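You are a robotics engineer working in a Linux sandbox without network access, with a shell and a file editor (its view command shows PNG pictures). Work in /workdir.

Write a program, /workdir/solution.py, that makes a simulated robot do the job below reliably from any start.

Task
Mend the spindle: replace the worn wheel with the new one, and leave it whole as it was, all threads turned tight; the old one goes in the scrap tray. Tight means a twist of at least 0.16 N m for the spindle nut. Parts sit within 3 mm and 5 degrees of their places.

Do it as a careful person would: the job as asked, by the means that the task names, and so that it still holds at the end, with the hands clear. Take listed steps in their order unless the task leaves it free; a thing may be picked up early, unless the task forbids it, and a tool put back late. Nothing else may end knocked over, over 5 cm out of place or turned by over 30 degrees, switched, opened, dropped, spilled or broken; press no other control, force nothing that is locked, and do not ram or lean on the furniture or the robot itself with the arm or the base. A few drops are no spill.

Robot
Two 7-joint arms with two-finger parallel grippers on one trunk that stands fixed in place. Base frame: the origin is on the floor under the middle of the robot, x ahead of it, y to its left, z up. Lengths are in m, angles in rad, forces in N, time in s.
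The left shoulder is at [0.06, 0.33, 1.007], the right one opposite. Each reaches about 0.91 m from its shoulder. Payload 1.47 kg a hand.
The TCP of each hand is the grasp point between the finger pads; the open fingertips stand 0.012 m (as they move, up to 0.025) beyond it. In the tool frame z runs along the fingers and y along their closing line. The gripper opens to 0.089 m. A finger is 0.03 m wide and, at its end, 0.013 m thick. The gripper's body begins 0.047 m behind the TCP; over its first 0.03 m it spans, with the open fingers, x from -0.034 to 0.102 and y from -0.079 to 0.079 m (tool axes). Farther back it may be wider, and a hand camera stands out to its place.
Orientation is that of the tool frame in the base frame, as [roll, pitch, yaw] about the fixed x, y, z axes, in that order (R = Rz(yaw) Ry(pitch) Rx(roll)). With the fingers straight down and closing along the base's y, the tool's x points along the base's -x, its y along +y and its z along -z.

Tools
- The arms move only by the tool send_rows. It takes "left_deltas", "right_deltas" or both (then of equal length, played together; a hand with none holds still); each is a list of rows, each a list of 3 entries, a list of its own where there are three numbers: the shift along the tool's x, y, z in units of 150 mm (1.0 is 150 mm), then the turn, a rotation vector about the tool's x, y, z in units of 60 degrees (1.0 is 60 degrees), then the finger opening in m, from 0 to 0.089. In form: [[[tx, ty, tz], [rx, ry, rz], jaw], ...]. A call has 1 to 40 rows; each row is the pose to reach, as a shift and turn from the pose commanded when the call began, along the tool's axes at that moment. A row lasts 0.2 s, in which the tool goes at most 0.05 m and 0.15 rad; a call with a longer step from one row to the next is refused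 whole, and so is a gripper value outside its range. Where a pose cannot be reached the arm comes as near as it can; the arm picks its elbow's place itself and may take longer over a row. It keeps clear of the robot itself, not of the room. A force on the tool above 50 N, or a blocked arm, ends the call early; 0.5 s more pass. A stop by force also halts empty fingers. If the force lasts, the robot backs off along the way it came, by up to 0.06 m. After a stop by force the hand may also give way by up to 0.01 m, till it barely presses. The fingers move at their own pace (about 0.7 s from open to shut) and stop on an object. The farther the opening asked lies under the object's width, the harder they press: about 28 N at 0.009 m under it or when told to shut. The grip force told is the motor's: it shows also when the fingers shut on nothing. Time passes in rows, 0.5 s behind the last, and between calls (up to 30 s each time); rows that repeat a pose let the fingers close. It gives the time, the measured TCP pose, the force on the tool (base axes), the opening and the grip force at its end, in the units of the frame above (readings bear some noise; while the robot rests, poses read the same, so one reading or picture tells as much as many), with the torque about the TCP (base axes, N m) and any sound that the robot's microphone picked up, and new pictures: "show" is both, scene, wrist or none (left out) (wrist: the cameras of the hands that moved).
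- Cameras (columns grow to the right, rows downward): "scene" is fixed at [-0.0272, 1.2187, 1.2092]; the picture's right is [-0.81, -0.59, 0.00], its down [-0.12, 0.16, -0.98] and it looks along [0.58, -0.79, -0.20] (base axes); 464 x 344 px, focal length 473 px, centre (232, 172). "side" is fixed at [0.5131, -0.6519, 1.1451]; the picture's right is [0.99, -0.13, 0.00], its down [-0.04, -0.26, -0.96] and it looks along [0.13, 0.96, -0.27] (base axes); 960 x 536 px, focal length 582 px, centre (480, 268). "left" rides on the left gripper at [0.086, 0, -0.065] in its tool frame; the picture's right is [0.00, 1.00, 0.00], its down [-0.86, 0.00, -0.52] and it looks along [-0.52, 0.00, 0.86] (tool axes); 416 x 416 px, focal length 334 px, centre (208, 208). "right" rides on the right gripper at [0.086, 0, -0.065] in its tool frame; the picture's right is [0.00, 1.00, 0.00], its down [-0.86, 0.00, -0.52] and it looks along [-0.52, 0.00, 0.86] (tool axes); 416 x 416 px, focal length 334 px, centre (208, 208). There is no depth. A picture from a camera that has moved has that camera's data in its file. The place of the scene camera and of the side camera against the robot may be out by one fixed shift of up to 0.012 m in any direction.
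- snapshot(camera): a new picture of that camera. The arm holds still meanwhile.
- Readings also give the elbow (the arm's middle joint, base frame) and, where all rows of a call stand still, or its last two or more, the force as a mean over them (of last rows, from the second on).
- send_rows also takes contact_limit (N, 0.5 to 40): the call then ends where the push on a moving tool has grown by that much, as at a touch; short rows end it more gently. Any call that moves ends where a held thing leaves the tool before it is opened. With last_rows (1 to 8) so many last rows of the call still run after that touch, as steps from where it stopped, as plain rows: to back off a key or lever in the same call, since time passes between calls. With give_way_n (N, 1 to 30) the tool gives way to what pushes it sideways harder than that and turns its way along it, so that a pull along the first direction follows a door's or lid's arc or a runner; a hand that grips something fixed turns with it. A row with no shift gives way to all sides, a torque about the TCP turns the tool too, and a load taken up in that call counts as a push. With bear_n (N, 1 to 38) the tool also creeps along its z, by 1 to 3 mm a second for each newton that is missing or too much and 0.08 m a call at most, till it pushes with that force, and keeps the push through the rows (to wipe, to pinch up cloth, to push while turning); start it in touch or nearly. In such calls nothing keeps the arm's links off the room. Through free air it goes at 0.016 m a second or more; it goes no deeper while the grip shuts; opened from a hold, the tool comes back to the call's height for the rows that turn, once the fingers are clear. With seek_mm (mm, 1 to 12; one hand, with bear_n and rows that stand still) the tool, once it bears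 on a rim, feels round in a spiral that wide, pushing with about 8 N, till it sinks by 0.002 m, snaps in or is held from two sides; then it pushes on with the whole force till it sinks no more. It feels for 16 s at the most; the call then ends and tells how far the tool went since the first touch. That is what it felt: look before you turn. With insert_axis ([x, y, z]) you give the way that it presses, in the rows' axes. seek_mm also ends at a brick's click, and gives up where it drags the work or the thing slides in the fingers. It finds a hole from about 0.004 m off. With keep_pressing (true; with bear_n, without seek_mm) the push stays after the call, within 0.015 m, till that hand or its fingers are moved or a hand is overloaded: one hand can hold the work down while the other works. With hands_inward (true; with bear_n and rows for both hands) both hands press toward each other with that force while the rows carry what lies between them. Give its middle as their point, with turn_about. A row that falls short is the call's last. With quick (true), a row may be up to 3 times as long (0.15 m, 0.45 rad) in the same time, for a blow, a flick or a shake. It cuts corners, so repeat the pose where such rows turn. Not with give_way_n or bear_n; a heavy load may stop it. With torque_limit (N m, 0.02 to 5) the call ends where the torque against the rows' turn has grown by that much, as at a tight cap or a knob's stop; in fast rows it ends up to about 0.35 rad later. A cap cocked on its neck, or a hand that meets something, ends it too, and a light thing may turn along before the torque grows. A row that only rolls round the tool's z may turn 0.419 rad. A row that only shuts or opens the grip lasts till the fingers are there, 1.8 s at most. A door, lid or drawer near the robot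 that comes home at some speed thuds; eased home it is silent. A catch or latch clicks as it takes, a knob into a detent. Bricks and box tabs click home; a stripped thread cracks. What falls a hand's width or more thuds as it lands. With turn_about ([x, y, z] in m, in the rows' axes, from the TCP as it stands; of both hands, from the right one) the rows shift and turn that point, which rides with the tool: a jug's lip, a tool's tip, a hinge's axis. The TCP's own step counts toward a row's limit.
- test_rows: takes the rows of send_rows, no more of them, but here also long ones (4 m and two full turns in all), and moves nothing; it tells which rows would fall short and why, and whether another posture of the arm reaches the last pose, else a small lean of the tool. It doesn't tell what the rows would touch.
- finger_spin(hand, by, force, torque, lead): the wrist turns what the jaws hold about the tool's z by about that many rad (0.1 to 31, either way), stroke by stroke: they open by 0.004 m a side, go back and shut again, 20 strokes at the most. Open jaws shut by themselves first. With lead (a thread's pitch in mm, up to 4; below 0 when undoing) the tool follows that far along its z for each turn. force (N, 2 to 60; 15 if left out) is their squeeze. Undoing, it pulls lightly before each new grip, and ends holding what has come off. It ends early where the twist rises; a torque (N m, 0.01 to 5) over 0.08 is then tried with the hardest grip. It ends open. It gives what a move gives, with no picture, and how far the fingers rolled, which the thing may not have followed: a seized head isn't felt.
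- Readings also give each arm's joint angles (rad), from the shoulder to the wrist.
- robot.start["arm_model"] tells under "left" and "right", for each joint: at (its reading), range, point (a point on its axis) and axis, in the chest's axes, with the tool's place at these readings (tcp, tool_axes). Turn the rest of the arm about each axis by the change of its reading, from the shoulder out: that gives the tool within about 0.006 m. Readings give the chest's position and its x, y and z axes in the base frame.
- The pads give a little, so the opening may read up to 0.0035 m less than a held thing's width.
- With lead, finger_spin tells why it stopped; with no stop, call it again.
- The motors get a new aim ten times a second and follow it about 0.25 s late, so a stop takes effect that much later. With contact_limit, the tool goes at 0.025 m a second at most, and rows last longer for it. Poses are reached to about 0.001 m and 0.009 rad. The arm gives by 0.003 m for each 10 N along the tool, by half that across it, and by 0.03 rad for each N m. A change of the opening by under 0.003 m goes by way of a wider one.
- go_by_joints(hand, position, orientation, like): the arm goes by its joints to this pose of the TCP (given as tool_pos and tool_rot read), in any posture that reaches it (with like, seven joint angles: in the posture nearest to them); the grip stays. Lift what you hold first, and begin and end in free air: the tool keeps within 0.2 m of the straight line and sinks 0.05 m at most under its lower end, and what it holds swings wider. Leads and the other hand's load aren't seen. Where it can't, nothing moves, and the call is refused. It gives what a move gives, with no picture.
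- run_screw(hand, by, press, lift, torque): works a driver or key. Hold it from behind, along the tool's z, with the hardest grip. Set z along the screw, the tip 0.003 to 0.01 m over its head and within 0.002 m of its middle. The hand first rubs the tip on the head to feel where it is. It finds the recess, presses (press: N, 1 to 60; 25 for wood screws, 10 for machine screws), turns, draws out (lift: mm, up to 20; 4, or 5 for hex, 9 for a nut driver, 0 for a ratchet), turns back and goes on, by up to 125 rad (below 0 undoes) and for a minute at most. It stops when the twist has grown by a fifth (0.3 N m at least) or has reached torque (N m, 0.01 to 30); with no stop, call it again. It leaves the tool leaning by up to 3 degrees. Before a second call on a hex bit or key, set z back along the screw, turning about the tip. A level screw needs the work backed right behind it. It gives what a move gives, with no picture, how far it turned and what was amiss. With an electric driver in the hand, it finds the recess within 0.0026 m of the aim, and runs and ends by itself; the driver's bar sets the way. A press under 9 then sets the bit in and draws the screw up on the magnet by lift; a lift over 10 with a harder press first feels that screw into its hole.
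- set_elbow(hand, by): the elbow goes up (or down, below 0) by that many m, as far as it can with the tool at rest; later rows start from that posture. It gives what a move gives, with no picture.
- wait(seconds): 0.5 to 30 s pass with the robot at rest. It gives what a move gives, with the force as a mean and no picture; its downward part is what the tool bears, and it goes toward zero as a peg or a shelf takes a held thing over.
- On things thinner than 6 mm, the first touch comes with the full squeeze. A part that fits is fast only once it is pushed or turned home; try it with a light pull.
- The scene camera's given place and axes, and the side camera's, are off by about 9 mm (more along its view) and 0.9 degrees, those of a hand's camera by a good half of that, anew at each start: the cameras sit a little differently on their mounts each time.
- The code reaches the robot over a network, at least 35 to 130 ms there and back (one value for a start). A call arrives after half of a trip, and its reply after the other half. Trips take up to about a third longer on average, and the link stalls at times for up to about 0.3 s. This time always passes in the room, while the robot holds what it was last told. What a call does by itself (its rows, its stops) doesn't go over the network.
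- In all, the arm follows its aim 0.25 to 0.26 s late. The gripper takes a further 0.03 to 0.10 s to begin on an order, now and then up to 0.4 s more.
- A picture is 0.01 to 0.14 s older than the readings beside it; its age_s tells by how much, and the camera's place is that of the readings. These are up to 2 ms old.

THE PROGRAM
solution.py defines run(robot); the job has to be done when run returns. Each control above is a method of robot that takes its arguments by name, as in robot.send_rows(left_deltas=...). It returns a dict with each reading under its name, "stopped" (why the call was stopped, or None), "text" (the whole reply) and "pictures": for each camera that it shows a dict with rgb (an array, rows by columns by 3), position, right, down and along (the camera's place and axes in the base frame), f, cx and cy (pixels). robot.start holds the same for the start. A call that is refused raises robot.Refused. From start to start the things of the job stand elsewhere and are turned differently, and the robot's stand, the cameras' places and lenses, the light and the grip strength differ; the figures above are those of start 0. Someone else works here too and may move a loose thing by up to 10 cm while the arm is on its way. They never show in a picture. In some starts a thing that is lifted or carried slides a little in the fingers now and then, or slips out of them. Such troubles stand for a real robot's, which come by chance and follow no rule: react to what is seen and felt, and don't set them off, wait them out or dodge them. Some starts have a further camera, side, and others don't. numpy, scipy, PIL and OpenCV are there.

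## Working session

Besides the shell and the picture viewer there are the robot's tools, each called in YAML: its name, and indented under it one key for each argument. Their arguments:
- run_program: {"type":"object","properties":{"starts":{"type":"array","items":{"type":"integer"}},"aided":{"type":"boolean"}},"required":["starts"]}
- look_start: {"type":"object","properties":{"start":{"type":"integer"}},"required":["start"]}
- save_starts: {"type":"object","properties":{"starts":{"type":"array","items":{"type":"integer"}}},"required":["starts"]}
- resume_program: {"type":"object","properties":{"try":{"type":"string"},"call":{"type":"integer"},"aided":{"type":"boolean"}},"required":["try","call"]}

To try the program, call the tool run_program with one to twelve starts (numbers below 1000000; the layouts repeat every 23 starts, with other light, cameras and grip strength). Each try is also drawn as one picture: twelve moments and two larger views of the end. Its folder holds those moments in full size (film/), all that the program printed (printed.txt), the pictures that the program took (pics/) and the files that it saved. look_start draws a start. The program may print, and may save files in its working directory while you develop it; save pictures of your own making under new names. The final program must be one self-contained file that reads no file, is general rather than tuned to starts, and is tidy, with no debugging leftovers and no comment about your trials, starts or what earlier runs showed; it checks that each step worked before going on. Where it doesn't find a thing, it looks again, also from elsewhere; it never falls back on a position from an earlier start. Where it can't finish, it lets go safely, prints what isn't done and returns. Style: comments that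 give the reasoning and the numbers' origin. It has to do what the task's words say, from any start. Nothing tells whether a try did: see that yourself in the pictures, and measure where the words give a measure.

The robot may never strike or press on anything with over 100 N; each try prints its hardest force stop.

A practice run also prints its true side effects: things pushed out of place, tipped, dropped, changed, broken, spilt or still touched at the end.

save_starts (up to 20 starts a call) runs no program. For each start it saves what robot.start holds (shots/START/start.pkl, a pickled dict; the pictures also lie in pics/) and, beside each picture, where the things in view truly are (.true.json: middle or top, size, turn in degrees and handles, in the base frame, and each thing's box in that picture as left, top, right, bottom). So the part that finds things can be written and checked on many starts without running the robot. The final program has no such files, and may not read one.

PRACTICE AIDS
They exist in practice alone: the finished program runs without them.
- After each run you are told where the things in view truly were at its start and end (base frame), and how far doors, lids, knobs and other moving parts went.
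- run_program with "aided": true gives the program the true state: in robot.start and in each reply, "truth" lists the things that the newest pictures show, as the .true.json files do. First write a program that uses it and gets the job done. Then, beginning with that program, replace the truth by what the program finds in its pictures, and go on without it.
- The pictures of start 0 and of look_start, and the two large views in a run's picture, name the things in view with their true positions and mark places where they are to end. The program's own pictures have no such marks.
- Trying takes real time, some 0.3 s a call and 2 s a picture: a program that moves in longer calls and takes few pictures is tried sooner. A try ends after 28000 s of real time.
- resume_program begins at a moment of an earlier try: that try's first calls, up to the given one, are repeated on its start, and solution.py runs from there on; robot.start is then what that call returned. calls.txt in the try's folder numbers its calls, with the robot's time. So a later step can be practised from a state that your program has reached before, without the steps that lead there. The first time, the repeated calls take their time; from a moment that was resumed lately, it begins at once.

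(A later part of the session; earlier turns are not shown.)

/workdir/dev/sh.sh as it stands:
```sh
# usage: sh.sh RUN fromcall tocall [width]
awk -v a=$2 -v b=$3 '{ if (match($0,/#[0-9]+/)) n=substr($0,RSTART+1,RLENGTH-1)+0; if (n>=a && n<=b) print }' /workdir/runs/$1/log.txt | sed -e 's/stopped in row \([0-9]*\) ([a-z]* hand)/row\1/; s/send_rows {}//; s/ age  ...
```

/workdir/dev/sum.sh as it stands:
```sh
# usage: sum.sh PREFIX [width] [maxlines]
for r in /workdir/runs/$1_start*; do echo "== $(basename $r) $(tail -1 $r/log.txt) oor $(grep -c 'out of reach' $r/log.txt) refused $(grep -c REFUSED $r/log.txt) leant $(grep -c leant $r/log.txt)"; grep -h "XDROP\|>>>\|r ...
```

```bash
cd /workdir && sed -n 601,874p src/e_job.py; cat dev/dbg.py
```

```text
        """
        grasp = np.clip(at(self.in_hand, self.held.centre), (-PAD, 0, 0), (PAD, 0, fingertip(self.grip.width)))
        slant = math.atan2(self.in_hand[0, 2], self.in_hand[2, 2])
        sights, results = [Sight(view, view.hidden())], []
        spins = (0.0, -0.3, 0.3, -0.6, 0.6) if self.held is HOOD else (0.0,)
        for swings in ((0.0, -0.2, 0.2), (-0.5, 0.5, -0.8, 0.8, -1.1, 1.1, -1.4, 1.4)):
            for swing, spin in itertools.product(swings, spins):
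                start = view.tool @ pose(grasp, (0, swing, 0)) @ pose(-grasp) @ self.in_hand @ upright((0, 0, 0), spin)
                results.append(fit(sights, self.held, start, IN_FINGERS, 18, view.tool @ pose(turn=(0, slant + swing, 0))))
            frame, share = max(results, key=lambda result: result[1])
            if share > 0.8:
                break
        if share > FITS:
            self.in_hand = inv(view.tool) @ frame
        return share > FITS

    def present(self, frame, height):
        """Carry the held part to this height over a frame.  Gives a picture from there and whether it shows the part.

        The room kept round the hand allows for a slide of 6 mm and 5 degrees; a greater one needs a new plan.
        """
        before = self.in_hand
        self.reach(raised(frame @ inv(before), height))
        view = self.arm.look()
        self.check()
        seen = self.measure_hold(view)
        turn = math.degrees(angle_between(self.in_hand, before))
        if turn > 30:
            # It has rolled onto the corners of the pads.
            self.grip = self.grip._replace(firm=False)
        if turn > 5 or np.linalg.norm((self.in_hand - before)[:3, 3]) > 0.006:
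            raise Trouble(f'the {self.held.name} has slid in the fingers')
        return view, seen

    def free_spots(self, part):
        """Places on bare bench, best first: roomy, beside the spindle, and well within reach."""
        free = self.bench & (self.heights(part) <= self.level + 1e-4)
        free &= ~footprint(placed(self.frames[TRAY], TRAY.bodies))
        room = distance_from(~free) - part.radius
        stretch = np.linalg.norm(GRID - self.arm.shoulder[:2], axis=2)
        inland = distance_from(self.table == 0)
        score = (np.minimum(room, 0.05) + 0.5 * np.minimum(inland, 0.13) - np.maximum(0, stretch - 0.63)
                 - 0.15 * np.linalg.norm(GRID - self.spindle[:2, 3], axis=2) - 10 * (room < 0.015))
        for _ in range(8):
            cell = np.unravel_index(score.argmax(), score.shape)
            if score[cell] > -1:
                yield upright((*GRID[cell], self.level), heading(self.spindle))
            score[np.linalg.norm(GRID - GRID[cell], axis=2) < 0.05] = -10

    def is_bare(self, view, part, frame):
        under = grown(footprint(placed(frame, part.bodies)), 7)
        shown = view.plan(~view.hidden(self.load(view) + placed(self.spindle, SPINDLE)), self.level)
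        return np.sum(under & shown & ~view.plan(view.colour['bench'], self.level)) * CELL ** 2 < 0.0004

    def release_at(self, target):
        for frame in self.releases(self.held, self.obstacles(self.held), self.grip, self.in_hand, target):
            return frame
        raise BadGrip(f'the grip on the {self.held.name} does not serve where it is to go')

    def let_go(self, frame):
        part, self.held = self.held, None
        self.frames[part] = frame
        self.go(self.arm.aim, jaw=self.grip.width + SPARE)
        self.go(raised(self.arm.aim, 0.06), step=0.015)

    def lower(self, target, settled):
        """Set the held part down by touch at the target, from which it drops into the frame settled."""
        part = self.held
        _, seen = self.present(target, 0.035)
        doubt = 0.007 if seen and self.sure else 0.025
        tool = target @ inv(self.in_hand)
        self.go(raised(tool, doubt + 0.005))
        if not self.touch(raised(tool, -doubt - 0.005)) or self.arm.aim[2, 3] > tool[2, 3] + doubt:
            raise Trouble(f'the {part.name} did not come down where it should')
        self.let_go(settled)
        self.look_at(part)

    def bench_frames(self, part):
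        """Frames, best first, at which the held part can be let go on the bench, each with the one it drops into.

        It is to lie the proper way up; else in a way and turn from which the next grip rights it further; else as it is held.
        """
        obstacles, spots = self.obstacles(part), list(self.free_spots(part))
        for k, way in enumerate(part.rests + [[part.lying(hand_down(0) @ self.in_hand)]]):
            odd = 0 < k < len(part.rests)
            onward = self.planner(part, obstacles, [spot @ rest for spot in spots[:3] for rest in part.rests[k - 1]])
            for rest, spot in itertools.product(way, spots):
                pairs = ((frame, frame @ inv(rest) @ way[0])
                         for frame in self.releases(part, obstacles, self.grip, self.in_hand, spot @ rest))
                # It may settle some 6 degrees turned.
                pairs = (pair for pair in pairs if not odd or all(
                    onward(spot @ upright((0, 0, 0), turn) @ inv(spot) @ pair[1]) for turn in (-0.1, 0.1)))
                yield from itertools.islice(pairs, 1)

    def put_on_bench(self):
        part = self.held
        for frame, settled in itertools.islice(self.bench_frames(part), 10):
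            view, seen = self.present(frame, 0.17)
            if not seen or self.is_bare(view, part, frame):
                return self.lower(frame, settled)
        raise Trouble(f'there is no free spot for the {part.name}')

    def put_in_tray(self):
        before = self.frames[TRAY]
        self.present(self.release_at(self.in_tray()), 0.13)
        if self.look_at(TRAY) and apart(before, self.frames[TRAY]) < 0.012:
            frame = self.release_at(self.in_tray())
            self.lower(frame, frame)

    # ------------------------------------------------------------ putting together

    def gap(self, seat):
        """How far the held part is over its seat."""
        return (self.arm.felt() @ self.in_hand)[2, 3] - seat[2, 3]

    def offer(self, seat, clear):
        """Measure the held part over its seat, and lower it by touch; till it is clear over the seat it meets nothing."""
        _, seen = self.present(seat, clear + 0.02)
        if not seen:
            raise BadGrip(f'the {self.held.name} cannot be made out in the fingers')
        tool = seat @ inv(self.in_hand)
        self.go(raised(tool, clear + 0.005))
        self.touch(raised(tool, -0.004))

    def leave_fitted(self, seat):
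        """Let go, and see that the part sits as the task asks: within 3 mm and 5 degrees."""
        part = self.held
        self.let_go(seat)
        if not self.on_spindle(part):
            return self.search(part)
        if np.linalg.norm((self.frames[part] - seat)[:3, 3]) < 0.003 and tilt(self.frames[part]) < math.radians(5):
            self.frames[part] = seat
            self.fitted.add(part)

    def put_on_shaft(self):
        part = self.held
        seat = self.release_at(raised(self.seat(part), NUT_LOOSE if part is NUT else 0.0))
        self.offer(seat, self.level + SHAFT_TIP - seat[2, 3])
        # It may stand on the shaft's tip or on the shoulder under the thread; feeling round finds the way on.
        for _ in range(2):
            if self.gap(seat) > 0.0025:
                self.arm.bear(6, seek_mm=4)
                self.check()
        if self.gap(seat) > 0.004:
            raise Trouble(f'the {part.name} does not go down the shaft')
        self.leave_fitted(seat)

    def put_on_column(self):
        # The pins are 9 mm long.  A wider spiral than 3 mm could slide them off the column's top.
        seat = self.release_at(self.seat(HOOD))
        self.offer(seat, 0.010)
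        snapped = self.arm.says('snap')
        if self.gap(seat) > 0.005:
            self.arm.bear(12, seek_mm=3)
            snapped = self.arm.says('snap')
        for force in (12, 20):
            if not snapped and self.gap(seat) < 0.005:
                self.arm.bear(force)
                snapped = self.arm.says('snap')
        self.check()
        if not snapped:
            raise Trouble('the dust hood does not snap into the column')
        self.leave_fitted(seat)

    def tighten(self):
        """Turn the nut till the twist rises; tells whether it has then come down on the flange."""
        self.bring(NUT, 'spindle')
        tight = any('rose to the torque' in self.spin_nut(2, TIGHT) for _ in range(6))
        if tight and self.on_spindle(NUT) and abs((self.frames[NUT] - self.seat(NUT))[2, 3]) < 0.003:
            return True
        self.search(NUT)
        self.threaded = self.aloft(NUT)
        raise Trouble('the spindle nut is not down tight')

    # ------------------------------------------------------------ the steps

    def persist(self, attempt, failure, tries=TRIES):
        """Repeat an attempt till it tells that it has worked; after a trouble the hand first gets clear."""
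        for _ in range(tries):
            try:
                if attempt():
                    return
            except Trouble as trouble:
                print(f'Trying again: {trouble}.')
                self.failures.append((self.arm.aim, math.inf if self.arm.leant else AGAIN))
                self.misses += 1
                self.arm.move(self.over(self.arm.aim), step=0.015)
                if not self.held:
                    self.arm.move(jaw=OPEN)
                self.arm.settle(self.arm.aim)
        raise GiveUp(failure)

    def put(self, site):
        try:
            if site == 'spindle' and not self.sure:
                raise BadGrip(f'the hold on the {self.held.name} is not good enough to fit it')
            if site == 'tray':
                return self.put_in_tray()
            if site == 'spindle':
                return self.put_on_column() if self.held is HOOD else self.put_on_shaft()
        except BadGrip as trouble:
            print(f'Setting it down for a new grip: {trouble}.')
        return self.put_on_bench()

    def bring(self, part, site):
        """Take a part to the bench, the tray or the spindle, from wherever it is or gets to."""
        def attempt():
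            if TRAY not in self.frames:
                self.search(TRAY)
            if not self.held and part not in self.frames:
                self.search(part)
            if not self.held and self.site(part) != site:
                self.take_up(part, site)
            if self.held:
                self.put(site)
            return not self.held and self.site(part) == site

        self.persist(attempt, f'the {part.name} could not be brought to the {site}')

    def scrap(self):
        """If the worn wheel gets lost on its way, the spindle can still be mended; the last step looks for it again."""
        try:
            self.bring(WORN_WHEEL, 'tray')
        except GiveUp:
            if self.held or WORN_WHEEL in self.frames and self.aloft(WORN_WHEEL):
                raise

    def check_tray(self):
        """The worn wheel lies loose, so it may have been moved since."""
        if TRAY in self.frames and WORN_WHEEL in self.frames:
            self.travel(self.over(upright(self.centre(TRAY), self.arm.bearing(self.centre(TRAY))) @ hand_down(0, NADIR)))
            self.look_at(TRAY)
            self.look_at(WORN_WHEEL)
        self.bring(WORN_WHEEL, 'tray')
        return True

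    def steps(self):
        yield 'find the spindle, the new wheel and the tray', lambda: self.persist(self.survey, 'the bench could not be made out', 3)
        for part in (HOOD, NUT, FLANGE):
            yield f'take off the {part.name}', lambda part=part: self.bring(part, 'bench')
        yield 'take off the worn wheel', self.scrap
        for part in (NEW_WHEEL, FLANGE, NUT):
            yield f'put on the {part.name}', lambda part=part: self.bring(part, 'spindle')
        yield 'tighten the spindle nut', lambda: self.persist(self.tighten, 'the spindle nut does not get tight', 4)
        yield 'put on the dust hood', lambda: self.bring(HOOD, 'spindle')
        yield 'leave the worn wheel in the tray', lambda: self.persist(self.check_tray, 'the tray could not be looked into', 3)

    def withdraw(self):
        """Set down what is still held, and take the hand up and back from the work."""
        def set_down():
            if self.held:
                self.put_on_bench()
            return True

        if self.spindle is not None:
            self.persist(set_down, 'what the hand holds could not be set down')
            self.arm.move(self.over(self.arm.aim))
            self.arm.move(self.spindle @ pose((-0.15, 0, 0.36)) @ hand_down(0, NADIR))


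def run(robot):
    job = Job(robot)
    steps = list(job.steps())
    try:
        while steps:
            steps[0][1]()
            steps.pop(0)
    except (GiveUp, Trouble, robot.Refused) as reason:
        print(f'Stopped: {reason}.')
        print('Not done: ' + '; '.join(name for name, _ in steps) + '.')
    try:
        job.withdraw()
    except (GiveUp, robot.Refused) as reason:
        print(f'The hand is not clear: {reason}.')


# ======== development hooks
import pickle as _pk, functools as _ft, traceback as _tb, time as _time
np.set_printoptions(precision=1, suppress=True, linewidth=170)
_L = {'truth': {}, 'views': [], 'job': None, 'n': 0, 'fits': [], 'calls': []}
class _Proxy:
    def __init__(s, r): s.r = r; s.start = r.start; s.Refused = r.Refused; s.note(r.start)
    def note(s, rep):
        for t in rep.get('truth', []) or []: _L['truth'][t['name']] = dict(t, n=_L['n'])
    def __getattr__(s, k):
        def call(**kw):
            _L['n'] += 1
            try: rep = getattr(s.r, k)(**kw)
            except s.Refused as e:
                _log('   REFUSED', k, e); raise
            s.note(rep)
            _L['calls'].append((_L['n'], k, {a: b for a, b in kw.items() if 'deltas' not in a}, {a: b for a, b in rep.items() if a not in ('pictures', 'text')}, rep['text'] if k == 'finger_spin' else ''))
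            ex = [x for x in rep['text'].split('\n') if not x.startswith(('left_', 'right_', 'clock', 'chest', 'left joints allow', 'right joints allow'))]
            ex = [x[:170].replace("the force on the tool changed by as much as was asked; the commanded pose now lies on the row's line, as far along as the tool got", 'touch') for x in ex if x.strip()]
            if ex and k != 'snapshot':
                h = _L['job'].arm.hand if _L['job'].arm else 'left'
                _log('   #%d' % _L['n'], k, {a: b for a, b in kw.items() if a in ('bear_n', 'seek_mm', 'by')}, rep.get(h + '_tool_pos'), rep.get(h + '_width'), rep.get(h + '_force'), ex)
            return rep
        return call
_f = None
def _log(*a):
    print(*a, file=_f, flush=True)
def _err(name, frame):
    t = _L['truth'].get({'scrap tray': 'scrap'}.get(name, name))
    if not t: return 'tilt %.0f' % math.degrees(tilt(frame))
    if name == 'scrap tray': return 'err %s' % ((frame[:3, 3] + (0, 0, 0.004) - t['top']) * 1000)
    c = {'dust hood': (-0.023, 0, -0.0025), 'spindle nut': (0, 0, 0.01), 'clamp flange': (0, 0, 0.005)}.get(name, (0, 0, 0.008))
    return 'err %s true %s tilt %s/%.1f age %d' % ((at(frame, c) - t['centre']) * 1000, t['centre'], t.get('tilt'), math.degrees(tilt(frame)), _L['n'] - t['n'])
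def _wrap(cls, name, after=None, before=False):
    fn = getattr(cls, name)
    @_ft.wraps(fn)
    def w(self, *a, **k):
        ar = [getattr(x, 'name', x) for x in a if isinstance(x, (Thing, str))]
        if before: _log('#%d' % _L['n'], name, ar)
        out = fn(self, *a, **k)
        if after: after(self, a, out)
        return out
    setattr(cls, name, w)
for _n in ('bring', 'take_up', 'search', 'put_on_bench', 'put_in_tray', 'put_on_shaft', 'put_on_column', 'tighten', 'withdraw', 'draw_out'): _wrap(Job, _n, before=True)
def _shares():
    s = [round(float(x[-1]), 2) for x in _L['fits'][_L.get('k', 0):]]; _L['k'] = len(_L['fits']); return s
_wrap(Job, 'spot', lambda s, a, o: _log('  #%d spot' % _L['n'], a[1].name, o, _shares(), _err(a[1].name, s.frames[a[1]]) if o else _err(a[1].name, np.eye(4))))
_wrap(Job, 'on_spindle', lambda s, a, o: _log('  #%d on_spindle' % _L['n'], a[0].name, o, _shares(), ('off seat %s ' % ((s.frames[a[0]] - s.seat(a[0]))[:3, 3] * 1000) + _err(a[0].name, s.frames[a[0]])) if o else _err(a[0].name, s.seat(a[0]))))
_wrap(Job, 'measure_hold', lambda s, a, o: _log('  #%d hold' % _L['n'], s.held.name, o, _shares(), s.in_hand[:3, 3] * 1000, 'rot', np.degrees(Rotation.from_matrix(s.in_hand[:3, :3] @ np.diag([1, -1, -1])).as_rotvec()), _err(s.held.name, a[0].tool @ s.in_hand)))
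def _tl(s, t): return 'yaw %.0f lean %.0f%s' % (math.degrees(wrap(heading(t) - heading(s.spindle))), 180 - math.degrees(tilt(t)), ' camdown' if t[2, 0] < -0.05 else '')
_wrap(Job, 'plan_grip', lambda s, a, o: _log('  grip', o and (_tl(s, o[1] @ o[0].tool), 'w', o[0].width, 'cost %.1f' % o[0].cost)))
_wrap(Job, 'lower', lambda s, a, o: _log('  lowered at tilt %.0f' % math.degrees(tilt(a[0])), _tl(s, a[0] @ inv(s.in_hand))))
def _rec(s, a, o):
    if a[3] is TUMBLED or (a[3] is ON_GROUND and a[2][0] is _L.get('prev')):
        _log('  #%d recognise' % _L['n'], a[1].name, o, len(a[0]), _shares(), (at(inv(s.spindle), s.centre(a[1])) * 1000, _err(a[1].name, s.frames[a[1]]), s.site(a[1])) if o else _err(a[1].name, np.eye(4)))
_wrap(Job, 'recognise', _rec)
_la0 = Job.look_at
def _la(s, t): _L['prev'] = s.frames[t]; return _la0(s, t)
Job.look_at = _la
_wrap(Job, 'is_bare', lambda s, a, o: _log('  bare', o, at(inv(s.spindle), a[2][:3, 3]) * 1000))
_wrap(Job, 'gap', lambda s, a, o: _log('  gap %.1f' % (o * 1000)))
_wrap(Job, 'find_spindle', lambda s, a, o: _log('first', _shares(), s.spindle[:3, 3] * 1000, '%.1f' % math.degrees(heading(s.spindle))))
def _sv(s, a, o):
    d = inv(CAMERA) @ s.arm.mount
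    _log('spindle', s.spindle[:3, 3] * 1000, '%.2f' % math.degrees(heading(s.spindle)), 'cal', d[:3, 3] * 1000, Rotation.from_matrix(d[:3, :3]).as_rotvec() * 1000)
    im = np.dstack([np.clip((s.heights() - s.level) * 1200, 0, 255), s.bench * 120, (s.heights() > s.level + 1e-4) * 160]).astype(np.uint8)
    cv2.imwrite('map.png', im[::-1, ::-1, ::-1])
_wrap(Job, 'survey', _sv)
_fit0 = fit
def fit(sights, thing, start, spread, search=10, axes=np.eye(4)):
    o = _fit0(sights, thing, start, spread, search, axes)
    for q in sights[:1]: _L['fits'].append((q.view.n, thing.name, start, spread, np.packbits(q.hidden), search, o[0], o[1]))
    return o
_lr0 = looks_right
def looks_right(sights, thing, frame):
    o = _lr0(sights, thing, frame)
    if not o: _log('     colours wrong', thing.name, '%.2f %.2f' % tuple(votes(sights, thing, frame[None])[:, 0]))
    return o
_cal0 = calibrate
def calibrate(v, s):
    o = _cal0(v, s); _log('calibration share %.2f' % o[2]); _L['cal'] = (len(v), s, o); return o
_look0 = Arm.look
def _look(self):
    v = _look0(self); v.n = len(_L['views'])
    _L['views'].append(dict(rgb=v.rgb.astype(np.uint8), f=v.focal, cx=v.centre[0] + .5, cy=v.centre[1] + .5, tool=v.tool, width=v.width, call=_L['n'], aim=self.aim,
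                            truth={k: t for k, t in _L['truth'].items() if t['n'] == _L['n']}))
    return v
Arm.look = _look
_init0 = Job.__init__
def _init(self, r): _init0(self, r); _L['job'] = self
Job.__init__ = _init
_print0 = print
def print(*a, **k):
    _print0(*a, **k)
    if 'file' not in k: _print0('>>>', '#%d' % _L['n'], *a, file=_f, flush=True)
_run0 = run
def run(robot):
    global _f
    _f = open('log.txt', 'w'); t = _time.process_time()
    try: _run0(_Proxy(robot))
    except Exception:
        print(_tb.format_exc()[-900:])
    j = _L['job']
    _log('calls', _L['n'], 'cpu %.0f' % (_time.process_time() - t))
    _pk.dump(dict(calls=_L['calls'], views=_L['views'], fits=_L['fits'], cal=_L.get('cal'), spindle=j.spindle, mount=j.arm.mount if j.arm else None), open('data.pkl', 'wb'))
```

```bash
cd /workdir && ls runs | sed 's/_start.*//' | uniq -c | tail -12; ls runs/031_start2; bash dev/sum.sh 031 120 30 | cut -c1-130 | head -150
```

```text
      1 020
     12 021
     12 022
      6 023
     12 024
     10 025
      8 026
      1 027
     10 028
      1 029
      1 030
     10 031
calls.txt
data.pkl
film
film.png
log.txt
map.png
pics
printed.txt
solution.py
== 031_start0 calls 552 cpu 131 oor 0 refused 0 leant 0
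XDROP hood [-66.3 321.6 172.2]
#49 x the hood slipped
 #70 rec hood  (([-135.4, 216.1, 14.9]), 'err [-0.9 -0. -0.1]  tilt 17/17.3', 'astray')
 #86 rec hood  (([-135.2, 217. , 14.8]), 'err [-0.7 0.9 -0.2]  tilt 17/16.9', 'astray')
XDROP hood [-81.3 369.6 228.8]
#122 x the hood slipped
 #143 rec hood  (([-95.8, 229.9, 23.1]), 'err [-0.4 -0.1 1.1]  tilt 6/7.1', 'astray')
 #159 rec hood  (([-96.1, 231.2, 22.3]), 'err [-0.7 1.1 0.3]  tilt 6/6.6', 'astray')
XDROP hood [-81.3 369.6 178.8]
#194 x the hood slipped
 #215 rec hood  (([-69.9, 315.4, 15.5]), 'err [-0.5 0.3 0.5]  tilt 17/17.3', 'bench')
XDROP worn wheel [ -51.6 -313.1 165. ]
#335 x the worn wheel slipped
 #352 rec worn wheel  (([ -50.6, -314. , 12.9]), 'err [-0.8 0.4 0.7]  tilt 0/0.3', 'astray')
#357 draw_out ['worn wheel']
#369 draw_out ['worn wheel']
XDROP worn wheel [ -67.1 -311.8 149.1]
#420 x the worn wheel slipped
 #439 rec worn wheel  (([ -71.1, -311.7, 11.7]), 'err [-0.3 0.7 -0.5]  tilt 0/1.5', 'astray')
#444 draw_out ['worn wheel']
XDROP worn wheel [ -33.6 -267.9 170. ]
#493 x the worn wheel slipped
 #512 rec worn wheel  (([ -31.3, -267.5, 12.4]), 'err [-0.4 1. 0.2]  tilt 0/2.9', 'astray')
#517 draw_out ['worn wheel']
== 031_start1 calls 503 cpu 108 oor 3 refused 1 leant 0
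XDROP hood [-33.1 278.7 155.9]
#49 x the hood slipped
 #70 rec hood  (([-48.2, 211.3, 15.2]), 'err [0.2 0.9 0.1]  tilt 17/17.7', 'bench')
XDROP hood [-72.1 311.7 201.7]
#106 x the hood slipped
 #125 rec hood  (([-104.2, 272.8, 15.7]), 'err [-0.7 0.1 0.6]  tilt 17/17.9', 'bench')
XDROP hood [-33.1 278.7 193.1]
#161 x the hood slipped
 #182 rec hood  (([ 8.1, 291.5, 15.7]), 'err [-0.1 0.3 0.7]  tilt 17/17.6', 'bench')
XDROP worn wheel [ -54.1 -275.7 195.2]
#297 x the worn wheel slipped
 #314 rec worn wheel  (([ -52.3, -280.6, 12.8]), 'err [-0.3 0.8 0.4]  tilt 0/1.7', 'astray')
#319 draw_out ['worn wheel']
#331 draw_out ['worn wheel']
XDROP worn wheel [ -67.7 -300. 145. ]
#384 x the worn wheel slipped
 #401 rec worn wheel  (([ -69.2, -297.1, 11.8]), 'err [-0.1 0.3 -0.6]  tilt 0/2.8', 'astray')
XDROP worn wheel [ -49.1 -317.9 187.5]
#443 x the worn wheel slipped
 #460 rec worn wheel  (([ -49.4, -316.4, 11.7]), 'err [-0.4 0.9 -0.6]  tilt 0/1.0', 'astray')
#465 draw_out ['worn wheel']
== 031_start13 calls 520 cpu 121 oor 12 refused 3 leant 0
XDROP hood [ 128.7 -371.6 157.3]
#49 x the hood slipped
 #66 rec hood  (([ 135.5, -307.1, 16. ]), 'err [ 0.3 -0.6 1. ]  tilt 17/17.5', 'bench')
XDROP hood [ 113.7 -420.3 222.1]
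#102 x the hood slipped
 #119 rec hood  (([ 105.2, -263.1, 21.5]), 'err [ 0.7 -0. 0.5]  tilt 8/9.3', 'bench')
 #135 rec hood  (([ 105.4, -263.5, 21.4]), 'err [ 0.5 -0.5 0.3]  tilt 8/8.3', 'bench')
XDROP hood [ 113.7 -420.3 192.5]
#171 x the hood slipped
 #188 rec hood  (([ 99.5, -365.8, 16.4]), 'err [0.5 0.2 1.4]  tilt 17/17.8', 'bench')
XDROP worn wheel [ -87.6 -317. 180.8]
#307 x the worn wheel slipped
 #328 rec worn wheel  (([ -85.2, -325.3, 14. ]), 'err [ 0.2 -0.2 1.8]  tilt 180/3.3', 'astray')
#333 draw_out ['worn wheel']
XDROP worn wheel [ -86.1 -334. 172.5]
#385 x the worn wheel slipped
 #409 rec worn wheel  (([ -72.4, -325.9, 13.1]), 'err [-0.1 0.3 0.9]  tilt 180/1.4', 'astray')
#414 draw_out ['worn wheel']
XDROP worn wheel [ -39.6 -296.5 187.7]
#463 x the worn wheel slipped
 #480 rec worn wheel  (([ -39.6, -296.4, 13.3]), 'err [-0.1 0. 1.1]  tilt 180/2.9', 'astray')
#485 draw_out ['worn wheel']
== 031_start17 calls 593 cpu 99 oor 3 refused 1 leant 0
XDROP hood [-77.5 402.7 212.5]
#49 x the hood slipped
 #70 rec hood  (([-136. , 313.9, 15.8]), 'err [ 1. -0.7 1.1]  tilt 17/17.6', 'bench')
 #86 rec hood  (([-136.7, 314.4, 14.8]), 'err [ 0.3 -0.1 0.1]  tilt 17/17.1', 'bench')
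#101  hood has slid.
XDROP hood [-77.5 402.7 189.3]
#127 x the hood slipped
 #148 rec hood  (([-116. , 373.7, 15.2]), 'err [-0.2 -0.6 0.5]  tilt 17/17.2', 'bench')
#163  hood has slid.
#186 x the hood slipped
 #207 rec hood  (([ -9.3, 121.4, 15.5]), 'err [ 0.1 -1.1 0.8]  tilt 17/16.6', 'bench')
#216  hood slipped.
 #239 rec hood  (([-12.1, 123.4, 15.4]), 'err [ 0.2 -0. 0.7]  tilt 17/17.3', 'bench')
XDROP worn wheel [ -64.8 -291.8 164.9]
#359 x the worn wheel slipped
 #376 rec worn wheel  (([ -59.3, -291.8, 12. ]), 'err [ 0.3 -0.5 0. ]  tilt 0/2.2', 'astray')
XDROP worn wheel [ -63.6 -260.5 192.9]
#422 x the worn wheel slipped
 #441 rec worn wheel  (([ -69.6, -267.9, 11.4]), 'err [-1. -0.6 -0.6]  tilt 0/0.9', 'astray')
#446 draw_out ['worn wheel']
#458 draw_out ['worn wheel']
#470 draw_out ['worn wheel']
XDROP worn wheel [ -55.9 -299.6 196.2]
#519 x the worn wheel slipped
 #536 rec worn wheel  (([ -61. , -325.3, 12.2]), 'err [-0.4 0. 0.2]  tilt 0/1.7', 'astray')
#546  worn wheel slipped.
 #565 rec worn wheel  (([ -60.9, -324. , 12.4]), 'err [-0.3 -0.7 0.4]  tilt 0/2.2', 'astray')
== 031_start19 calls 513 cpu 95 oor 3 refused 1 leant 0
XDROP hood [-62.4 369.3 159.1]
#49 x the hood slipped
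 #70 rec hood  (([-32.3, 320.5, 16.4]), 'err [ 0.1 -0.2 0.3]  tilt 17/17.8', 'bench')
XDROP hood [-62.4 369.3 169.8]
#106 x the hood slipped
 #127 rec hood  (([-100.5, 329.6, 16.2]), 'err [ 0.1 -0.3 0.1]  tilt 17/17.8', 'bench')
XDROP hood [-11.8 162.2 199.3]
#163 x the hood slipped
 #184 rec hood  (([-80.3, 159.7, 16.5]), 'err [-0.1 -0.5 0.3]  tilt 17/17.9', 'astray')
XDROP worn wheel [ -44.6 -313.6 158.3]
#304 x the worn wheel slipped
 #321 rec worn wheel  (([ -35.3, -319.7, 12.7]), 'err [-0.6 -0.9 -0.7]  tilt 0/1.2', 'astray')
#326 draw_out ['worn wheel']
#338 draw_out ['worn wheel']
XDROP worn wheel [ -64.5 -310.5 150.3]
#394 x the worn wheel slipped
 #411 rec worn wheel  (([ -81.3, -295.7, 13.9]), 'err [-0.6 -1. 0.5]  tilt 0/0.7', 'astray')
XDROP worn wheel [ -39.2 -292.3 138.7]
#456 x the worn wheel slipped
 #473 rec worn wheel  (([ -44. , -291. , 12.2]), 'err [-0.3 -1.2 -1.1]  tilt 0/1.5', 'astray')
#478 draw_out ['worn wheel']
== 031_start2 calls 546 cpu 82 oor 6 refused 2 leant 0
XDROP hood [-72.4 288.1 232. ]
#49 x the hood slipped
 #70 rec hood  (([-110.8, 238.9, 46.2]), 'err [-0.3 0.8 -1.7]  tilt 114/112.2', 'bench')
#81 REGRIP: the hold on the hood is not good enough to fit it.
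#87  hood has slid.
#89 REGRIP: the hold on the hood is not good enough to fit it.
#92  hood has slid.
#94 REGRIP: the hold on the hood is not good enough to fit it.
#97  hood has slid.
#99 REGRIP: the hold on the hood is not good enough to fit it.
#102  hood has slid.
#104 REGRIP: the hold on the hood is not good enough to fit it.
 lowered at tilt 25 yaw -73 lean 37 camdown
XDROP hood [-48.4 333.1 169. ]
#152 x the hood slipped
 #173 rec hood  (([-17.1, 313.2, 17.2]), 'err [0.2 0.5 0. ]  tilt 17/17.4', 'bench')
XDROP hood [-72.4 288.1 231. ]
#209 x the hood slipped
 #230 rec hood  (([-21.1, 205.8, 22.1]), 'err [ 0.6 1.2 -0.1]  tilt 10/10.9', 'astray')
XDROP worn wheel [ -52.1 -258.5 169.4]
#349 x the worn wheel slipped
 #366 rec worn wheel  (([ -62. , -328.1, 15.1]), 'err [ 0.7 -0.2 0.7]  tilt 0/1.5', 'astray')
XDROP worn wheel [ -86.6 -318.5 134.9]
#415 x the worn wheel slipped
 #432 rec worn wheel  (([ -55.4, -316.3, 14.2]), 'err [ 0.2 -0.4 -0.1]  tilt 180/2.8', 'astray')
XDROP worn wheel [ -72.4 -326.2 194.4]
#477 x the worn wheel slipped
 #494 rec worn wheel  (([ -68. , -325.6, 15.6]), 'err [0.6 0.3 1.2]  tilt 180/0.8', 'astray')
#499 draw_out ['worn wheel']
```

```bash
cd /workdir && bash dev/sh.sh 031_start0 490 560 200; cat runs/031_start0/printed.txt | tail -20; ls runs/031_start0/.. | head -0
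```

```text
 #492 [0.6717, -0.016, 0.9103] 0.064 [0.1, -0.9, 0.9] ['heard: thud']
XDROP worn wheel [ -33.6 -267.9 170. ]
>>> #493 x the worn wheel slipped out of the fingers
#494 bring ['worn wheel', 'tray']
#494 search ['worn wheel']
 #512 recognise worn wheel True 4 [0.84, 0.84, 0.83, 0.84, 0.84, 0.85] (([ -31.3, -267.5, 12.4]), 'err [-0.4 1. 0.2] true [0.674, -0.018, 0.752] tilt 0/2.9', 'astray')
#512 take_up ['worn wheel', 'tray']
 grip None
 #517 spot worn wheel True [0.86] err [-0.5 -0.1 -0. ] true [0.674, -0.018, 0.752] tilt 0/0.2
#517 draw_out ['worn wheel']
 #519 [0.6615, 0.0197, 0.7723] 0.0888 [-0.1, -0.2, 1.0] ['row5: touch']
 #523 spot worn wheel True [0.9] err [ 1.3 -0.4 0.9] true [0.646, -0.043, 0.752] tilt 0/0.2
#523 take_up ['worn wheel', 'tray']
 grip ('yaw -48 lean 5', 'w', 0.058, 'cost 2.1')
 #529 spot worn wheel True [0.88] err [0.1 0.4 0.5] true [0.646, -0.043, 0.752] tilt 0/0.3
#533 put_in_tray []
 #539 hold worn wheel True [0.94, 0.94, 0.58] [-0.8 0.2 24.6] rot [-0.3 -5.4 -0.6] err [-0.1 0.7 -0.5] true [0.646, -0.052, 0.883] tilt 0/0.6
 #541 spot scrap tray True [0.99] err [-0.5 0.4 -0.4]
 #544 hold worn wheel True [0.95, 0.95, 0.58] [-1. 0.2 24.7] rot [-0.5 -5.8 -0.4] err [-0.2 -0.2 -0.1] true [0.644, -0.049, 0.786] tilt 1/0.3
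 #546 [0.6427, -0.0485, 0.7684] 0.0576 [0.5, -0.5, 0.1] ['row4: touch']
 #550 spot worn wheel True [0.94] err [-1. 0.1 0.3] true [0.645, -0.048, 0.752] tilt 0/0.2
 lowered at tilt 0 yaw -0 lean 6
#550 withdraw []
calls 552 cpu 131
x the dust hood slipped out of the fingers
x the dust hood slipped out of the fingers
x the dust hood slipped out of the fingers
x the worn wheel slipped out of the fingers
x the worn wheel slipped out of the fingers
x the worn wheel slipped out of the fingers
```

```bash
cd /workdir && grep -il "dropped" runs/*/*.txt runs/*.* 2>/dev/null | head -20; ls runs | grep -v _start | head; for r in runs/031_start{5,6,7,9,8,10,3,4}; do [ -d $r ] && { echo "== $r"; grep -h "XDROP hood\|XDROP dust\|>>>\|recognise dust hood True [2-9]" $r/log.txt | sed -e 's/  */ /g; s/dust hood/hood/g; s/array//; s/true \[[^]]*\]//; s/ age 0//' | cut -c1-140 | head -14; }; done
```

```text
== runs/031_start5
XDROP hood [ 126.2 -373.6 196.5]
>>> #46 x the hood slipped out of the fingers
 #63 recognise hood True 4 [0.94, 0.76, 0.23, 0.23, 0.22, 0.25] (([ 4.1, -387.8, 31.3]), 'err [-0.3 -0.4 0.3]  tilt 6/5.7', 'astray')
 #79 recognise hood True 4 [0.97, 0.73, 0.18, 0.25, 0.21, 0.21] (([ 4.4, -387.4, 31.2]), 'err [ 0.2 -0.4 0.2]  tilt 6/6.6', 'astray')
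>>> #112 x the hood slipped out of the fingers
 #129 recognise hood True 4 [0.93, 0.73, 0.23, 0.22, 0.25, 0.18] (([ 32.4, -401. , 15.7]), 'err [-0.5 0.5 0.8]  tilt 17/17.6', 'bench')
>>> #163 x the hood slipped out of the fingers
 #180 recognise hood True 4 [0.91, 0.5, 0.17, 0.24, 0.19, 0.18] (([ 153.4, -429.8, 45.1]), 'err [-0.3 -1.9 -0.5]  tilt 114/112.0', 'bench')
>>> #189 Setting it down for a new grip: the hold on the hood is not good enough to fit it.
>>> #214 Setting it down for a new grip: the hold on the hood is not good enough to fit it.
>>> #239 Setting it down for a new grip: the hold on the hood is not good enough to fit it.
 #271 recognise hood True 4 [0.96, 0.67, 0.28, 0.27, 0.24, 0.26] (([ 106.7, -354.4, 15.6]), 'err [-0.3 -0.1 0.8]  tilt 17/17.6', 'bench')
>>> #291 Trying again: the hood does not snap into the column.
>>> #296 Trying again: the hood has slid in the fingers.
== runs/031_start6
XDROP hood [-33.2 228.9 191. ]
>>> #49 x the hood slipped out of the fingers
 #70 recognise hood True 4 [0.89, 0.65, 0.24, 0.26, 0.23, 0.14] (([-69.7, 199.7, 16.8]), 'err [-0.1 0.8 1. ]  tilt 17/17.8', 'bench')
XDROP hood [-33.2 228.9 235.7]
>>> #106 x the hood slipped out of the fingers
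 #127 recognise hood True 4 [0.89, 0.51, 0.2, 0.18, 0.21, 0.16] (([ 39.1, 257.8, 45.2]), 'err [ 0.2 0.8 -1.3]  tilt 114/111.9', 'bench')
>>> #136 Setting it down for a new grip: the hold on the hood is not good enough to fit it.
>>> #161 Setting it down for a new grip: the hold on the hood is not good enough to fit it.
 #201 recognise hood True 4 [0.92, 0.67, 0.24, 0.26, 0.24, 0.22] (([-62.4, 229.9, 16.7]), 'err [0.2 1. 1. ]  tilt 17/17.8', 'bench')
XDROP hood [-33.2 228.9 202.7]
>>> #237 x the hood slipped out of the fingers
 #258 recognise hood True 4 [0.91, 0.66, 0.26, 0.26, 0.26, 0.23] (([ 12.7, 246.4, 16.6]), 'err [-0.5 -0.4 0.8]  tilt 17/17.9', 'bench')
>>> #376 x the worn wheel slipped out of the fingers
>>> #441 x the worn wheel slipped out of the fingers
== runs/031_start7
XDROP hood [-60.2 362.6 224.2]
>>> #49 x the hood slipped out of the fingers
 #70 recognise hood True 4 [0.89, 0.48, 0.18, 0.26, 0.17, 0.2] (([-11.6, 364.7, 44.4]), 'err [ 0.5 1. -2. ]  tilt 114/112.3', 'bench')
>>> #79 Setting it down for a new grip: the hold on the hood is not good enough to fit it.
>>> #104 Setting it down for a new grip: the hold on the hood is not good enough to fit it.
XDROP hood [-60.2 362.6 187. ]
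>>> #160 x the hood slipped out of the fingers
 #181 recognise hood True 4 [0.9, 0.63, 0.24, 0.21, 0.21, 0.21] (([-109.7, 294.3, 16. ]), 'err [-0.6 0.1 0.4]  tilt 17/17.5', 'bench')
XDROP hood [-78.2 410.6 223.5]
>>> #217 x the hood slipped out of the fingers
 #238 recognise hood True 4 [0.92, 0.56, 0.21, 0.24, 0.33, 0.2] (([-55.6, 289.7, 15.5]), 'err [ 0.1 0.3 -0.1]  tilt 17/17.6', 'astray')
 #258 recognise hood True 4 [0.96, 0.57, 0.25, 0.26, 0.24, 0.26] (([-56.1, 289.8, 15.9]), 'err [-0.3 0.4 0.3]  tilt 17/17.2', 'astray')
>>> #372 x the worn wheel slipped out of the fingers
>>> #438 x the worn wheel slipped out of the fingers
== runs/031_start3
XDROP hood [-54.6 294.8 160.4]
>>> #49 x the hood slipped out of the fingers
 #70 recognise hood True 4 [0.93, 0.71, 0.26, 0.28, 0.16, 0.22] (([-25.9, 261.2, 16.3]), 'err [ 0.4 -0.2 0.1]  tilt 17/17.3', 'bench')
>>> #79 Trying again: the hood slipped out of the fingers.
 #102 recognise hood True 4 [0.89, 0.67, 0.26, 0.27, 0.22, 0.22] (([-25.7, 258.1, 16.3]), 'err [ 0.6 -0.3 0.1]  tilt 17/18.0', 'bench')
XDROP hood [-72.6 342.8 152.7]
>>> #138 x the hood slipped out of the fingers
 #159 recognise hood True 4 [0.9, 0.77, 0.27, 0.24, 0.2, 0.24] (([ -8.4, 362.1, 16.7]), 'err [0.8 0.6 0.5]  tilt 17/18.0', 'bench')
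XDROP hood [-72.6 342.8 194.2]
>>> #194 x the hood slipped out of the fingers
 #215 recognise hood True 4 [0.93, 0.68, 0.25, 0.28, 0.23, 0.2] (([-39. , 324.5, 16. ]), 'err [ 0.5 0.1 -0.2]  tilt 17/17.8', 'bench')
>>> #252 Trying again: the hood slipped out of the fingers.
 #276 recognise hood True 4 [0.89, 0.6, 0.25, 0.24, 0.23, 0.23] (([-69.7, 282.5, 17. ]), 'err [1.1 0. 0.8]  tilt 17/18.1', 'bench')
>>> #350 x the worn wheel slipped out of the fingers
```

```bash
cd /workdir && cat dev/x_drop.py; for s in 0 1 2 3 5 6 7 13 17 19; do echo "== $s"; grep -h "XDROP dust\|recognise dust hood True [2-9]\|bare" runs/031_start$s/log.txt | sed -e 's/  */ /g; s/dust hood/hood/g; s/array//; s/True 4 \[[^]]*\]//; s/, .err.*//' | cut -c1-80 | tr '\n' ';' | cut -c1-700; echo; done
```

```text
# ======== practice only: drops parts on purpose
_go0 = Job.go
def _go(self, goal, **kw):
    if 'rng' not in _L: _L['rng'] = np.random.default_rng(int(abs(self.robot.start['pictures']['scene']['position'][0]) * 1e5) + XSEED)
    g = _L['rng']
    if self.held and _L.get('drops', 0) < 3 and min(self.arm.aim[2, 3], goal[2, 3]) - self.level > 0.06 and self.held.name not in _L.setdefault('did', []) \
            and g.random() < XP.get(self.held.name, 0.015):
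        _L['drops'] = _L.get('drops', 0) + 1; _L['did'].append(self.held.name)
        sh, tu = way_between(self.arm.aim, goal); u = g.random()
        self.arm.move(self.arm.aim @ pose(u * sh, u * tu)); self.arm.move(jaw=self.grip.width + 0.006); self.arm.move(jaw=0.0)
        _log('XDROP', self.held.name, at(inv(self.spindle), self.arm.aim[:3, 3]) * 1000)
        self.check()
    return _go0(self, goal, **kw)
Job.go = _go
== 0
XDROP hood [-66.3 321.6 172.2]; #70 recognise hood  (([-135.4, 216.1, 14.9]); #86 recognise hood  (([-135.2, 217. , 14.8]);XDROP hood [-81.3 369.6 228.8]; #143 recognise hood  (([-95.8, 229.9, 23.1]); #159 recognise hood  (([-96.1, 231.2, 22.3]);XDROP hood [-81.3 369.6 178.8]; #215 recognise hood  (([-69.9, 315.4, 15.5]); bare True [-56.7 341.2 24.5]; bare True [ -57. -143.4 0. ]; bare True [-18.2 123.6 0. ];

== 1
XDROP hood [-33.1 278.7 155.9]; #70 recognise hood  (([-48.2, 211.3, 15.2]);XDROP hood [-72.1 311.7 201.7]; #125 recognise hood  (([-104.2, 272.8, 15.7]);XDROP hood [-33.1 278.7 193.1]; #182 recognise hood  (([ 8.1, 291.5, 15.7]); bare True [-23.5 298.3 24.5]; bare True [ -75. -141.3 -0. ]; bare True [-15.1 119.7 -0. ];

== 2
XDROP hood [-72.4 288.1 232. ]; #70 recognise hood  (([-110.8, 238.9, 46.2]); bare True [-77.9 309.8 35.2];XDROP hood [-48.4 333.1 169. ]; #173 recognise hood  (([-17.1, 313.2, 17.2]);XDROP hood [-72.4 288.1 231. ]; #230 recognise hood  (([-21.1, 205.8, 22.1]); bare True [-62.8 307.7 24.5]; bare True [-60.5 144.1 0. ]; bare True [ -78.6 -140.9 -0. ];

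== 3
XDROP hood [-54.6 294.8 160.4]; #70 recognise hood  (([-25.9, 261.2, 16.3]); #102 recognise hood  (([-25.7, 258.1, 16.3]);XDROP hood [-72.6 342.8 152.7]; #159 recognise hood  (([ -8.4, 362.1, 16.7]);XDROP hood [-72.6 342.8 194.2]; #215 recognise hood  (([-39. , 324.5, 16. ]); bare True [-45. 314.5 24.5]; #276 recognise hood  (([-69.7, 282.5, 17. ]); bare True [ -57.8 -143.2 -0. ]; bare True [-129.7 0.8 0. ];

== 5
XDROP hood [ 126.2 -373.6 196.5]; #63 recognise hood  (([ 4.1, -387.8, 31.3]); #79 recognise hood  (([ 4.4, -387.4, 31.2]); #129 recognise hood  (([ 32.4, -401. , 15.7]); #180 recognise hood  (([ 153.4, -429.8, 45.1]); bare True [ 119.1 -372.6 22.7]; bare True [ 119.1 -372.6 22.7]; bare True [ 142.3 -389.1 35.2]; #271 recognise hood  (([ 106.7, -354.4, 15.6]); bare True [ 137.2 -392.5 24.5]; bare True [ 125.5 -395.4 24.5]; bare True [ -0.4 -144.1 -0. ]; bare True [ -87.3 -141.7 -0. ];

== 6
XDROP hood [-33.2 228.9 191. ]; #70 recognise hood  (([-69.7, 199.7, 16.8]);XDROP hood [-33.2 228.9 235.7]; #127 recognise hood  (([ 39.1, 257.8, 45.2]); bare True [-37.2 234.9 22.7]; bare True [-10.8 228.9 35.2]; #201 recognise hood  (([-62.4, 229.9, 16.7]);XDROP hood [-33.2 228.9 202.7]; #258 recognise hood  (([ 12.7, 246.4, 16.6]); bare True [-23.6 248.6 24.5]; bare True [ -56.8 -143.1 -0. ]; bare True [-18.1 129.9 -0. ];

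== 7
XDROP hood [-60.2 362.6 224.2]; #70 recognise hood  (([-11.6, 364.7, 44.4]); bare True [-64.6 368.3 22.7]; bare True [-36.8 362.6 33.7];XDROP hood [-60.2 362.6 187. ]; #181 recognise hood  (([-109.7, 294.3, 16. ]);XDROP hood [-78.2 410.6 223.5]; #238 recognise hood  (([-55.6, 289.7, 15.5]); #258 recognise hood  (([-56.1, 289.8, 15.9]); bare True [-50.6 382.3 24.5]; bare True [ -75.1 -141.4 -0. ]; bare True [-72.1 134.6 -0. ];

== 13
XDROP hood [ 128.7 -371.6 157.3]; #66 recognise hood  (([ 135.5, -307.1, 16. ]);XDROP hood [ 113.7 -420.3 222.1]; #119 recognise hood  (([ 105.2, -263.1, 21.5]); #135 recognise hood  (([ 105.4, -263.5, 21.4]);XDROP hood [ 113.7 -420.3 192.5]; #188 recognise hood  (([ 99.5, -365.8, 16.4]); bare True [ 138.3 -391.2 24.5]; bare True [ -0.4 -144.4 0. ]; bare True [ -87.4 -137.9 -0. ];

== 17
XDROP hood [-77.5 402.7 212.5]; #70 recognise hood  (([-136. , 313.9, 15.8]); #86 recognise hood  (([-136.7, 314.4, 14.8]);XDROP hood [-77.5 402.7 189.3]; #148 recognise hood  (([-116. , 373.7, 15.2]); #207 recognise hood  (([ -9.3, 121.4, 15.5]); #239 recognise hood  (([-12.1, 123.4, 15.4]); bare True [-46.9 335. 24.5]; bare True [-17.9 144.6 0. ]; bare True [ -75.3 -140.3 -0. ];

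== 19
XDROP hood [-62.4 369.3 159.1]; #70 recognise hood  (([-32.3, 320.5, 16.4]);XDROP hood [-62.4 369.3 169.8]; #127 recognise hood  (([-100.5, 329.6, 16.2]);XDROP hood [-11.8 162.2 199.3]; #184 recognise hood  (([-80.3, 159.7, 16.5]); bare True [-52.8 388.9 24.5]; bare True [-17.8 144.2 0. ]; bare True [ -78.4 -140.7 -0. ];
```

```bash
cd /workdir && bash dev/sh.sh 031_start2 68 135 210 | cut -c1-230; bash dev/sh.sh 031_start5 270 320 210
```

```text
 #70 recognise hood True 4 [0.89, 0.48, 0.19, 0.21, 0.22, 0.2] (([-110.8, 238.9, 46.2]), 'err [-0.3 0.8 -1.7] true [0.595, 0.438, 0.785] tilt 114/112.2', 'bench')
#70 take_up ['hood', 'spindle']
 grip ('yaw -3 lean 57', 'w', 0.072, 'cost 4.0')
 #77 recognise hood True 1 [0.91] (([-109.1, 237.9, 45.6]), 'err [ 1.5 -0.2 -2.3] true [0.595, 0.438, 0.785] tilt 114/112.2', 'bench')
>>> #81 Setting it down for a new grip: the hold on the hood is not good enough to fit it.
#81 put_on_bench []
 #87 hold hood True [0.0, 0.0, 0.0, 0.0, 0.0, 0.61, 0.0, 0.0, 0.0, 0.47, 0.0, 0.74, 0.5, 0.21, 0.25, 0.17, 0.19, 0.0, 0.15, 0.0, 0.0, 0.0, 0.0, 0.05, 0.07, 0.28, 0.22, 0.21, 0.25, 0.28, 0.0, 0.0, 0.0, 0.06, 0.0
>>> #87 Trying again: the hood has slid in the fingers.
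>>> #89 Setting it down for a new grip: the hold on the hood is not good enough to fit it.
#89 put_on_bench []
 #92 hold hood True [0.0, 0.45, 0.0, 0.0, 0.0, 0.0, 0.0, 0.0, 0.0, 0.0, 0.82, 0.43, 0.0, 0.25, 0.28] [-21.9 0.5 21.7] rot [ -93.1 1.4 -150.9] err [-2.3 0.6 6.7] true [0.637, 0.488, 0.943] tilt 14/21.3
>>> #92 Trying again: the hood has slid in the fingers.
>>> #94 Setting it down for a new grip: the hold on the hood is not good enough to fit it.
#94 put_on_bench []
 #97 hold hood True [0.0, 0.74, 0.0, 0.33, 0.26, 0.0, 0.0, 0.0, 0.0, 0.0, 0.0, 0.33, 0.6, 0.17, 0.27, 0.13, 0.16, 0.16, 0.19, 0.21, 0.0, 0.08, 0.0, 0.08, 0.05, 0.16, 0.17, 0.0, 0.0, 0.0, 0.0, 0.0, 0.0, 0.0, 0.0
>>> #97 Trying again: the hood has slid in the fingers.
>>> #99 Setting it down for a new grip: the hold on the hood is not good enough to fit it.
#99 put_on_bench []
 #102 hold hood True [0.0, 0.0, 0.0, 0.0, 0.0, 0.0, 0.0, 0.0, 0.0, 0.0, 0.78, 0.21, 0.0, 0.18, 0.24, 0.18, 0.15, 0.13, 0.14, 0.15, 0.43, 0.07, 0.41, 0.09, 0.1, 0.36, 0.29, 0.35, 0.15, 0.35, 0.06, 0.04, 0.0, 0.0
>>> #102 Trying again: the hood has slid in the fingers.
>>> #104 Setting it down for a new grip: the hold on the hood is not good enough to fit it.
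#104 put_on_bench []
 #107 hold hood True [0.91, 0.47, 0.62, 0.23, 0.31, 0.0, 0.0, 0.0, 0.0, 0.0, 0.0, 0.34, 0.61, 0.18, 0.49] [-22. 1.2 18.5] rot [ -90.6 2.1 -150.7] err [-2.3 -2.3 8. ] true [0.635, 0.491, 0.944] tilt 19/24.2
 bare True [-77.9 309.8 35.2]
 #110 hold hood True [0.96, 0.0, 0.0, 0.0, 0.0, 0.0, 0.0, 0.0, 0.0, 0.0, 0.9, 0.44, 0.9, 0.42, 0.0] [-21.9 1.2 18.3] rot [ -91.4 1.5 -151.1] err [-3.5 -2.3 9.4] true [0.638, 0.492, 0.805] tilt 19/25.3
 #112 [0.6378, 0.4836, 0.7818] 0.0719 [-0.3, -0.3, -1.0] ['row6: touch']
 #116 spot hood False [0.1, 0.05, 0.07] err [-667. -474. -757.5] true [0.644, 0.474, 0.755] tilt 17/0.0
 #116 recognise hood True 1 [0.91] (([-61.7, 275.6, 15.2]), 'err [-0.4 1.9 -1.9] true [0.644, 0.474, 0.755] tilt 17/16.3', 'bench')
 lowered at tilt 25 yaw -73 lean 37 camdown
#116 take_up ['hood', 'spindle']
 grip ('yaw 35 lean 21', 'w', 0.028, 'cost 0.2')
 #122 spot hood True [0.9, 0.0, 0.27] err [-0.5 2.2 -2.7] true [0.644, 0.474, 0.755] tilt 17/16.2
#126 put_on_column []
 #132 hold hood True [0.92, 0.56, 0.66, 0.26, 0.22, 0.92, 0.4, 0.78, 0.39, 0.25, 0.92, 0.27, 0.41, 0.26, 0.22] [-4.4 -0.4 30.5] rot [ 5.6 -8.8 -75. ] err [ 0.3 -0.4 -2. ] true [0.718, 0.201, 0.938] tilt 0/0.9
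 #134 [0.7412, 0.2014, 0.9395] 0.0273 [2.2, -1.3, -2.1] ['heard: snap', 'row4: touch']
 gap -0.4
 #271 recognise hood True 4 [0.96, 0.67, 0.28, 0.27, 0.24, 0.26] (([ 106.7, -354.4, 15.6]), 'err [-0.3 -0.1 0.8] true [0.537, -0.613, 0.755] tilt 17/17.6', 'bench')
 lowered at tilt 25 yaw -44 lean 65
#271 take_up ['hood', 'spindle']
 grip ('yaw 18 lean 21', 'w', 0.028, 'cost 0.1')
 #276 spot hood True [0.91, 0.0, 0.25] err [-0.1 -0.1 -0.7] true [0.537, -0.613, 0.755] tilt 17/16.5
#280 put_on_column []
 #286 hold hood True [0.91, 0.74, 0.38, 0.26, 0.22, 0.91, 0.57, 0.24, 0.3, 0.25, 0.84, 0.57, 0.39, 0.25, 0.24] [-3. -0.8 29.6] rot [-2.3 -4.8 59.5] err [-1.3 -0.1 -1.2] true [0.72, -0.295, 0.94] tilt 0/0.5
 #288 [0.7367, -0.3115, 0.9503] 0.028 [-0.6, -0.1, 0.5] ['row3: touch']
 gap 9.1
 #289 send_rows {'bear_n': 12, 'seek_mm': 3} [0.7315, -0.3128, 0.9437] 0.028 [-0.3, 0.9, 0.4] ['the right tool went since the first touch: [-0.0053, 0.0005, -0.0062]', 'row3: it sank and bears again, or is held
 gap 2.5
 gap 2.4
>>> #291 Trying again: the hood does not snap into the column.
#293 put_on_column []
 #296 hold hood True [0.83, 0.57, 0.28, 0.34, 0.23, 0.82, 0.48, 0.32, 0.32, 0.21, 0.83, 0.61, 0.25, 0.21, 0.25] [-4.1 -1.9 31.9] rot [ 1.9 1.8 60.7] err [-2.5 1.3 -4.2] true [0.722, -0.295, 0.94] tilt 7/7.4
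>>> #296 Trying again: the hood has slid in the fingers.
#298 put_on_column []
>>> #298 Setting it down for a new grip: the grip on the hood does not serve where it is to go.
#298 put_on_bench []
 #303 hold hood True [0.91, 0.8, 0.93, 0.28, 0.23, 0.91, 0.81, 0.32, 0.27, 0.22, 0.94, 0.77, 0.91, 0.26, 0.23] [-1.8 -0.4 29. ] rot [ 3.3 3.8 60.7] err [ 0.2 -0.3 -0.8] true [0.538, -0.642, 0.93] tilt 17/17.1
 bare True [ 137.2 -392.5 24.5]
 #306 hold hood True [0.9, 0.69, 0.61, 0.24, 0.21, 0.9, 0.67, 0.57, 0.31, 0.24, 0.9, 0.82, 0.92, 0.27, 0.21] [-1.2 -0.5 28.7] rot [ 3.9 4.4 60.3] err [-0.8 0.1 -1.2] true [0.538, -0.641, 0.793] tilt 16/16.1
 #308 [0.5359, -0.6565, 0.7919] 0.028 [0.8, 0.2, -1.7] ['row4: touch']
 #312 spot hood True [0.93, 0.19, 0.25] err [-1.3 0.8 -1. ] true [0.538, -0.641, 0.755] tilt 17/16.6
 lowered at tilt 16 yaw -0 lean 15
#312 take_up ['hood', 'spindle']
 grip ('yaw 1 lean 20', 'w', 0.028, 'cost 0.1')
 #318 spot hood True [0.9, 0.0, 0.22] err [-0.3 0.3 -0.2] true [0.538, -0.641, 0.755] tilt 17/16.3
```

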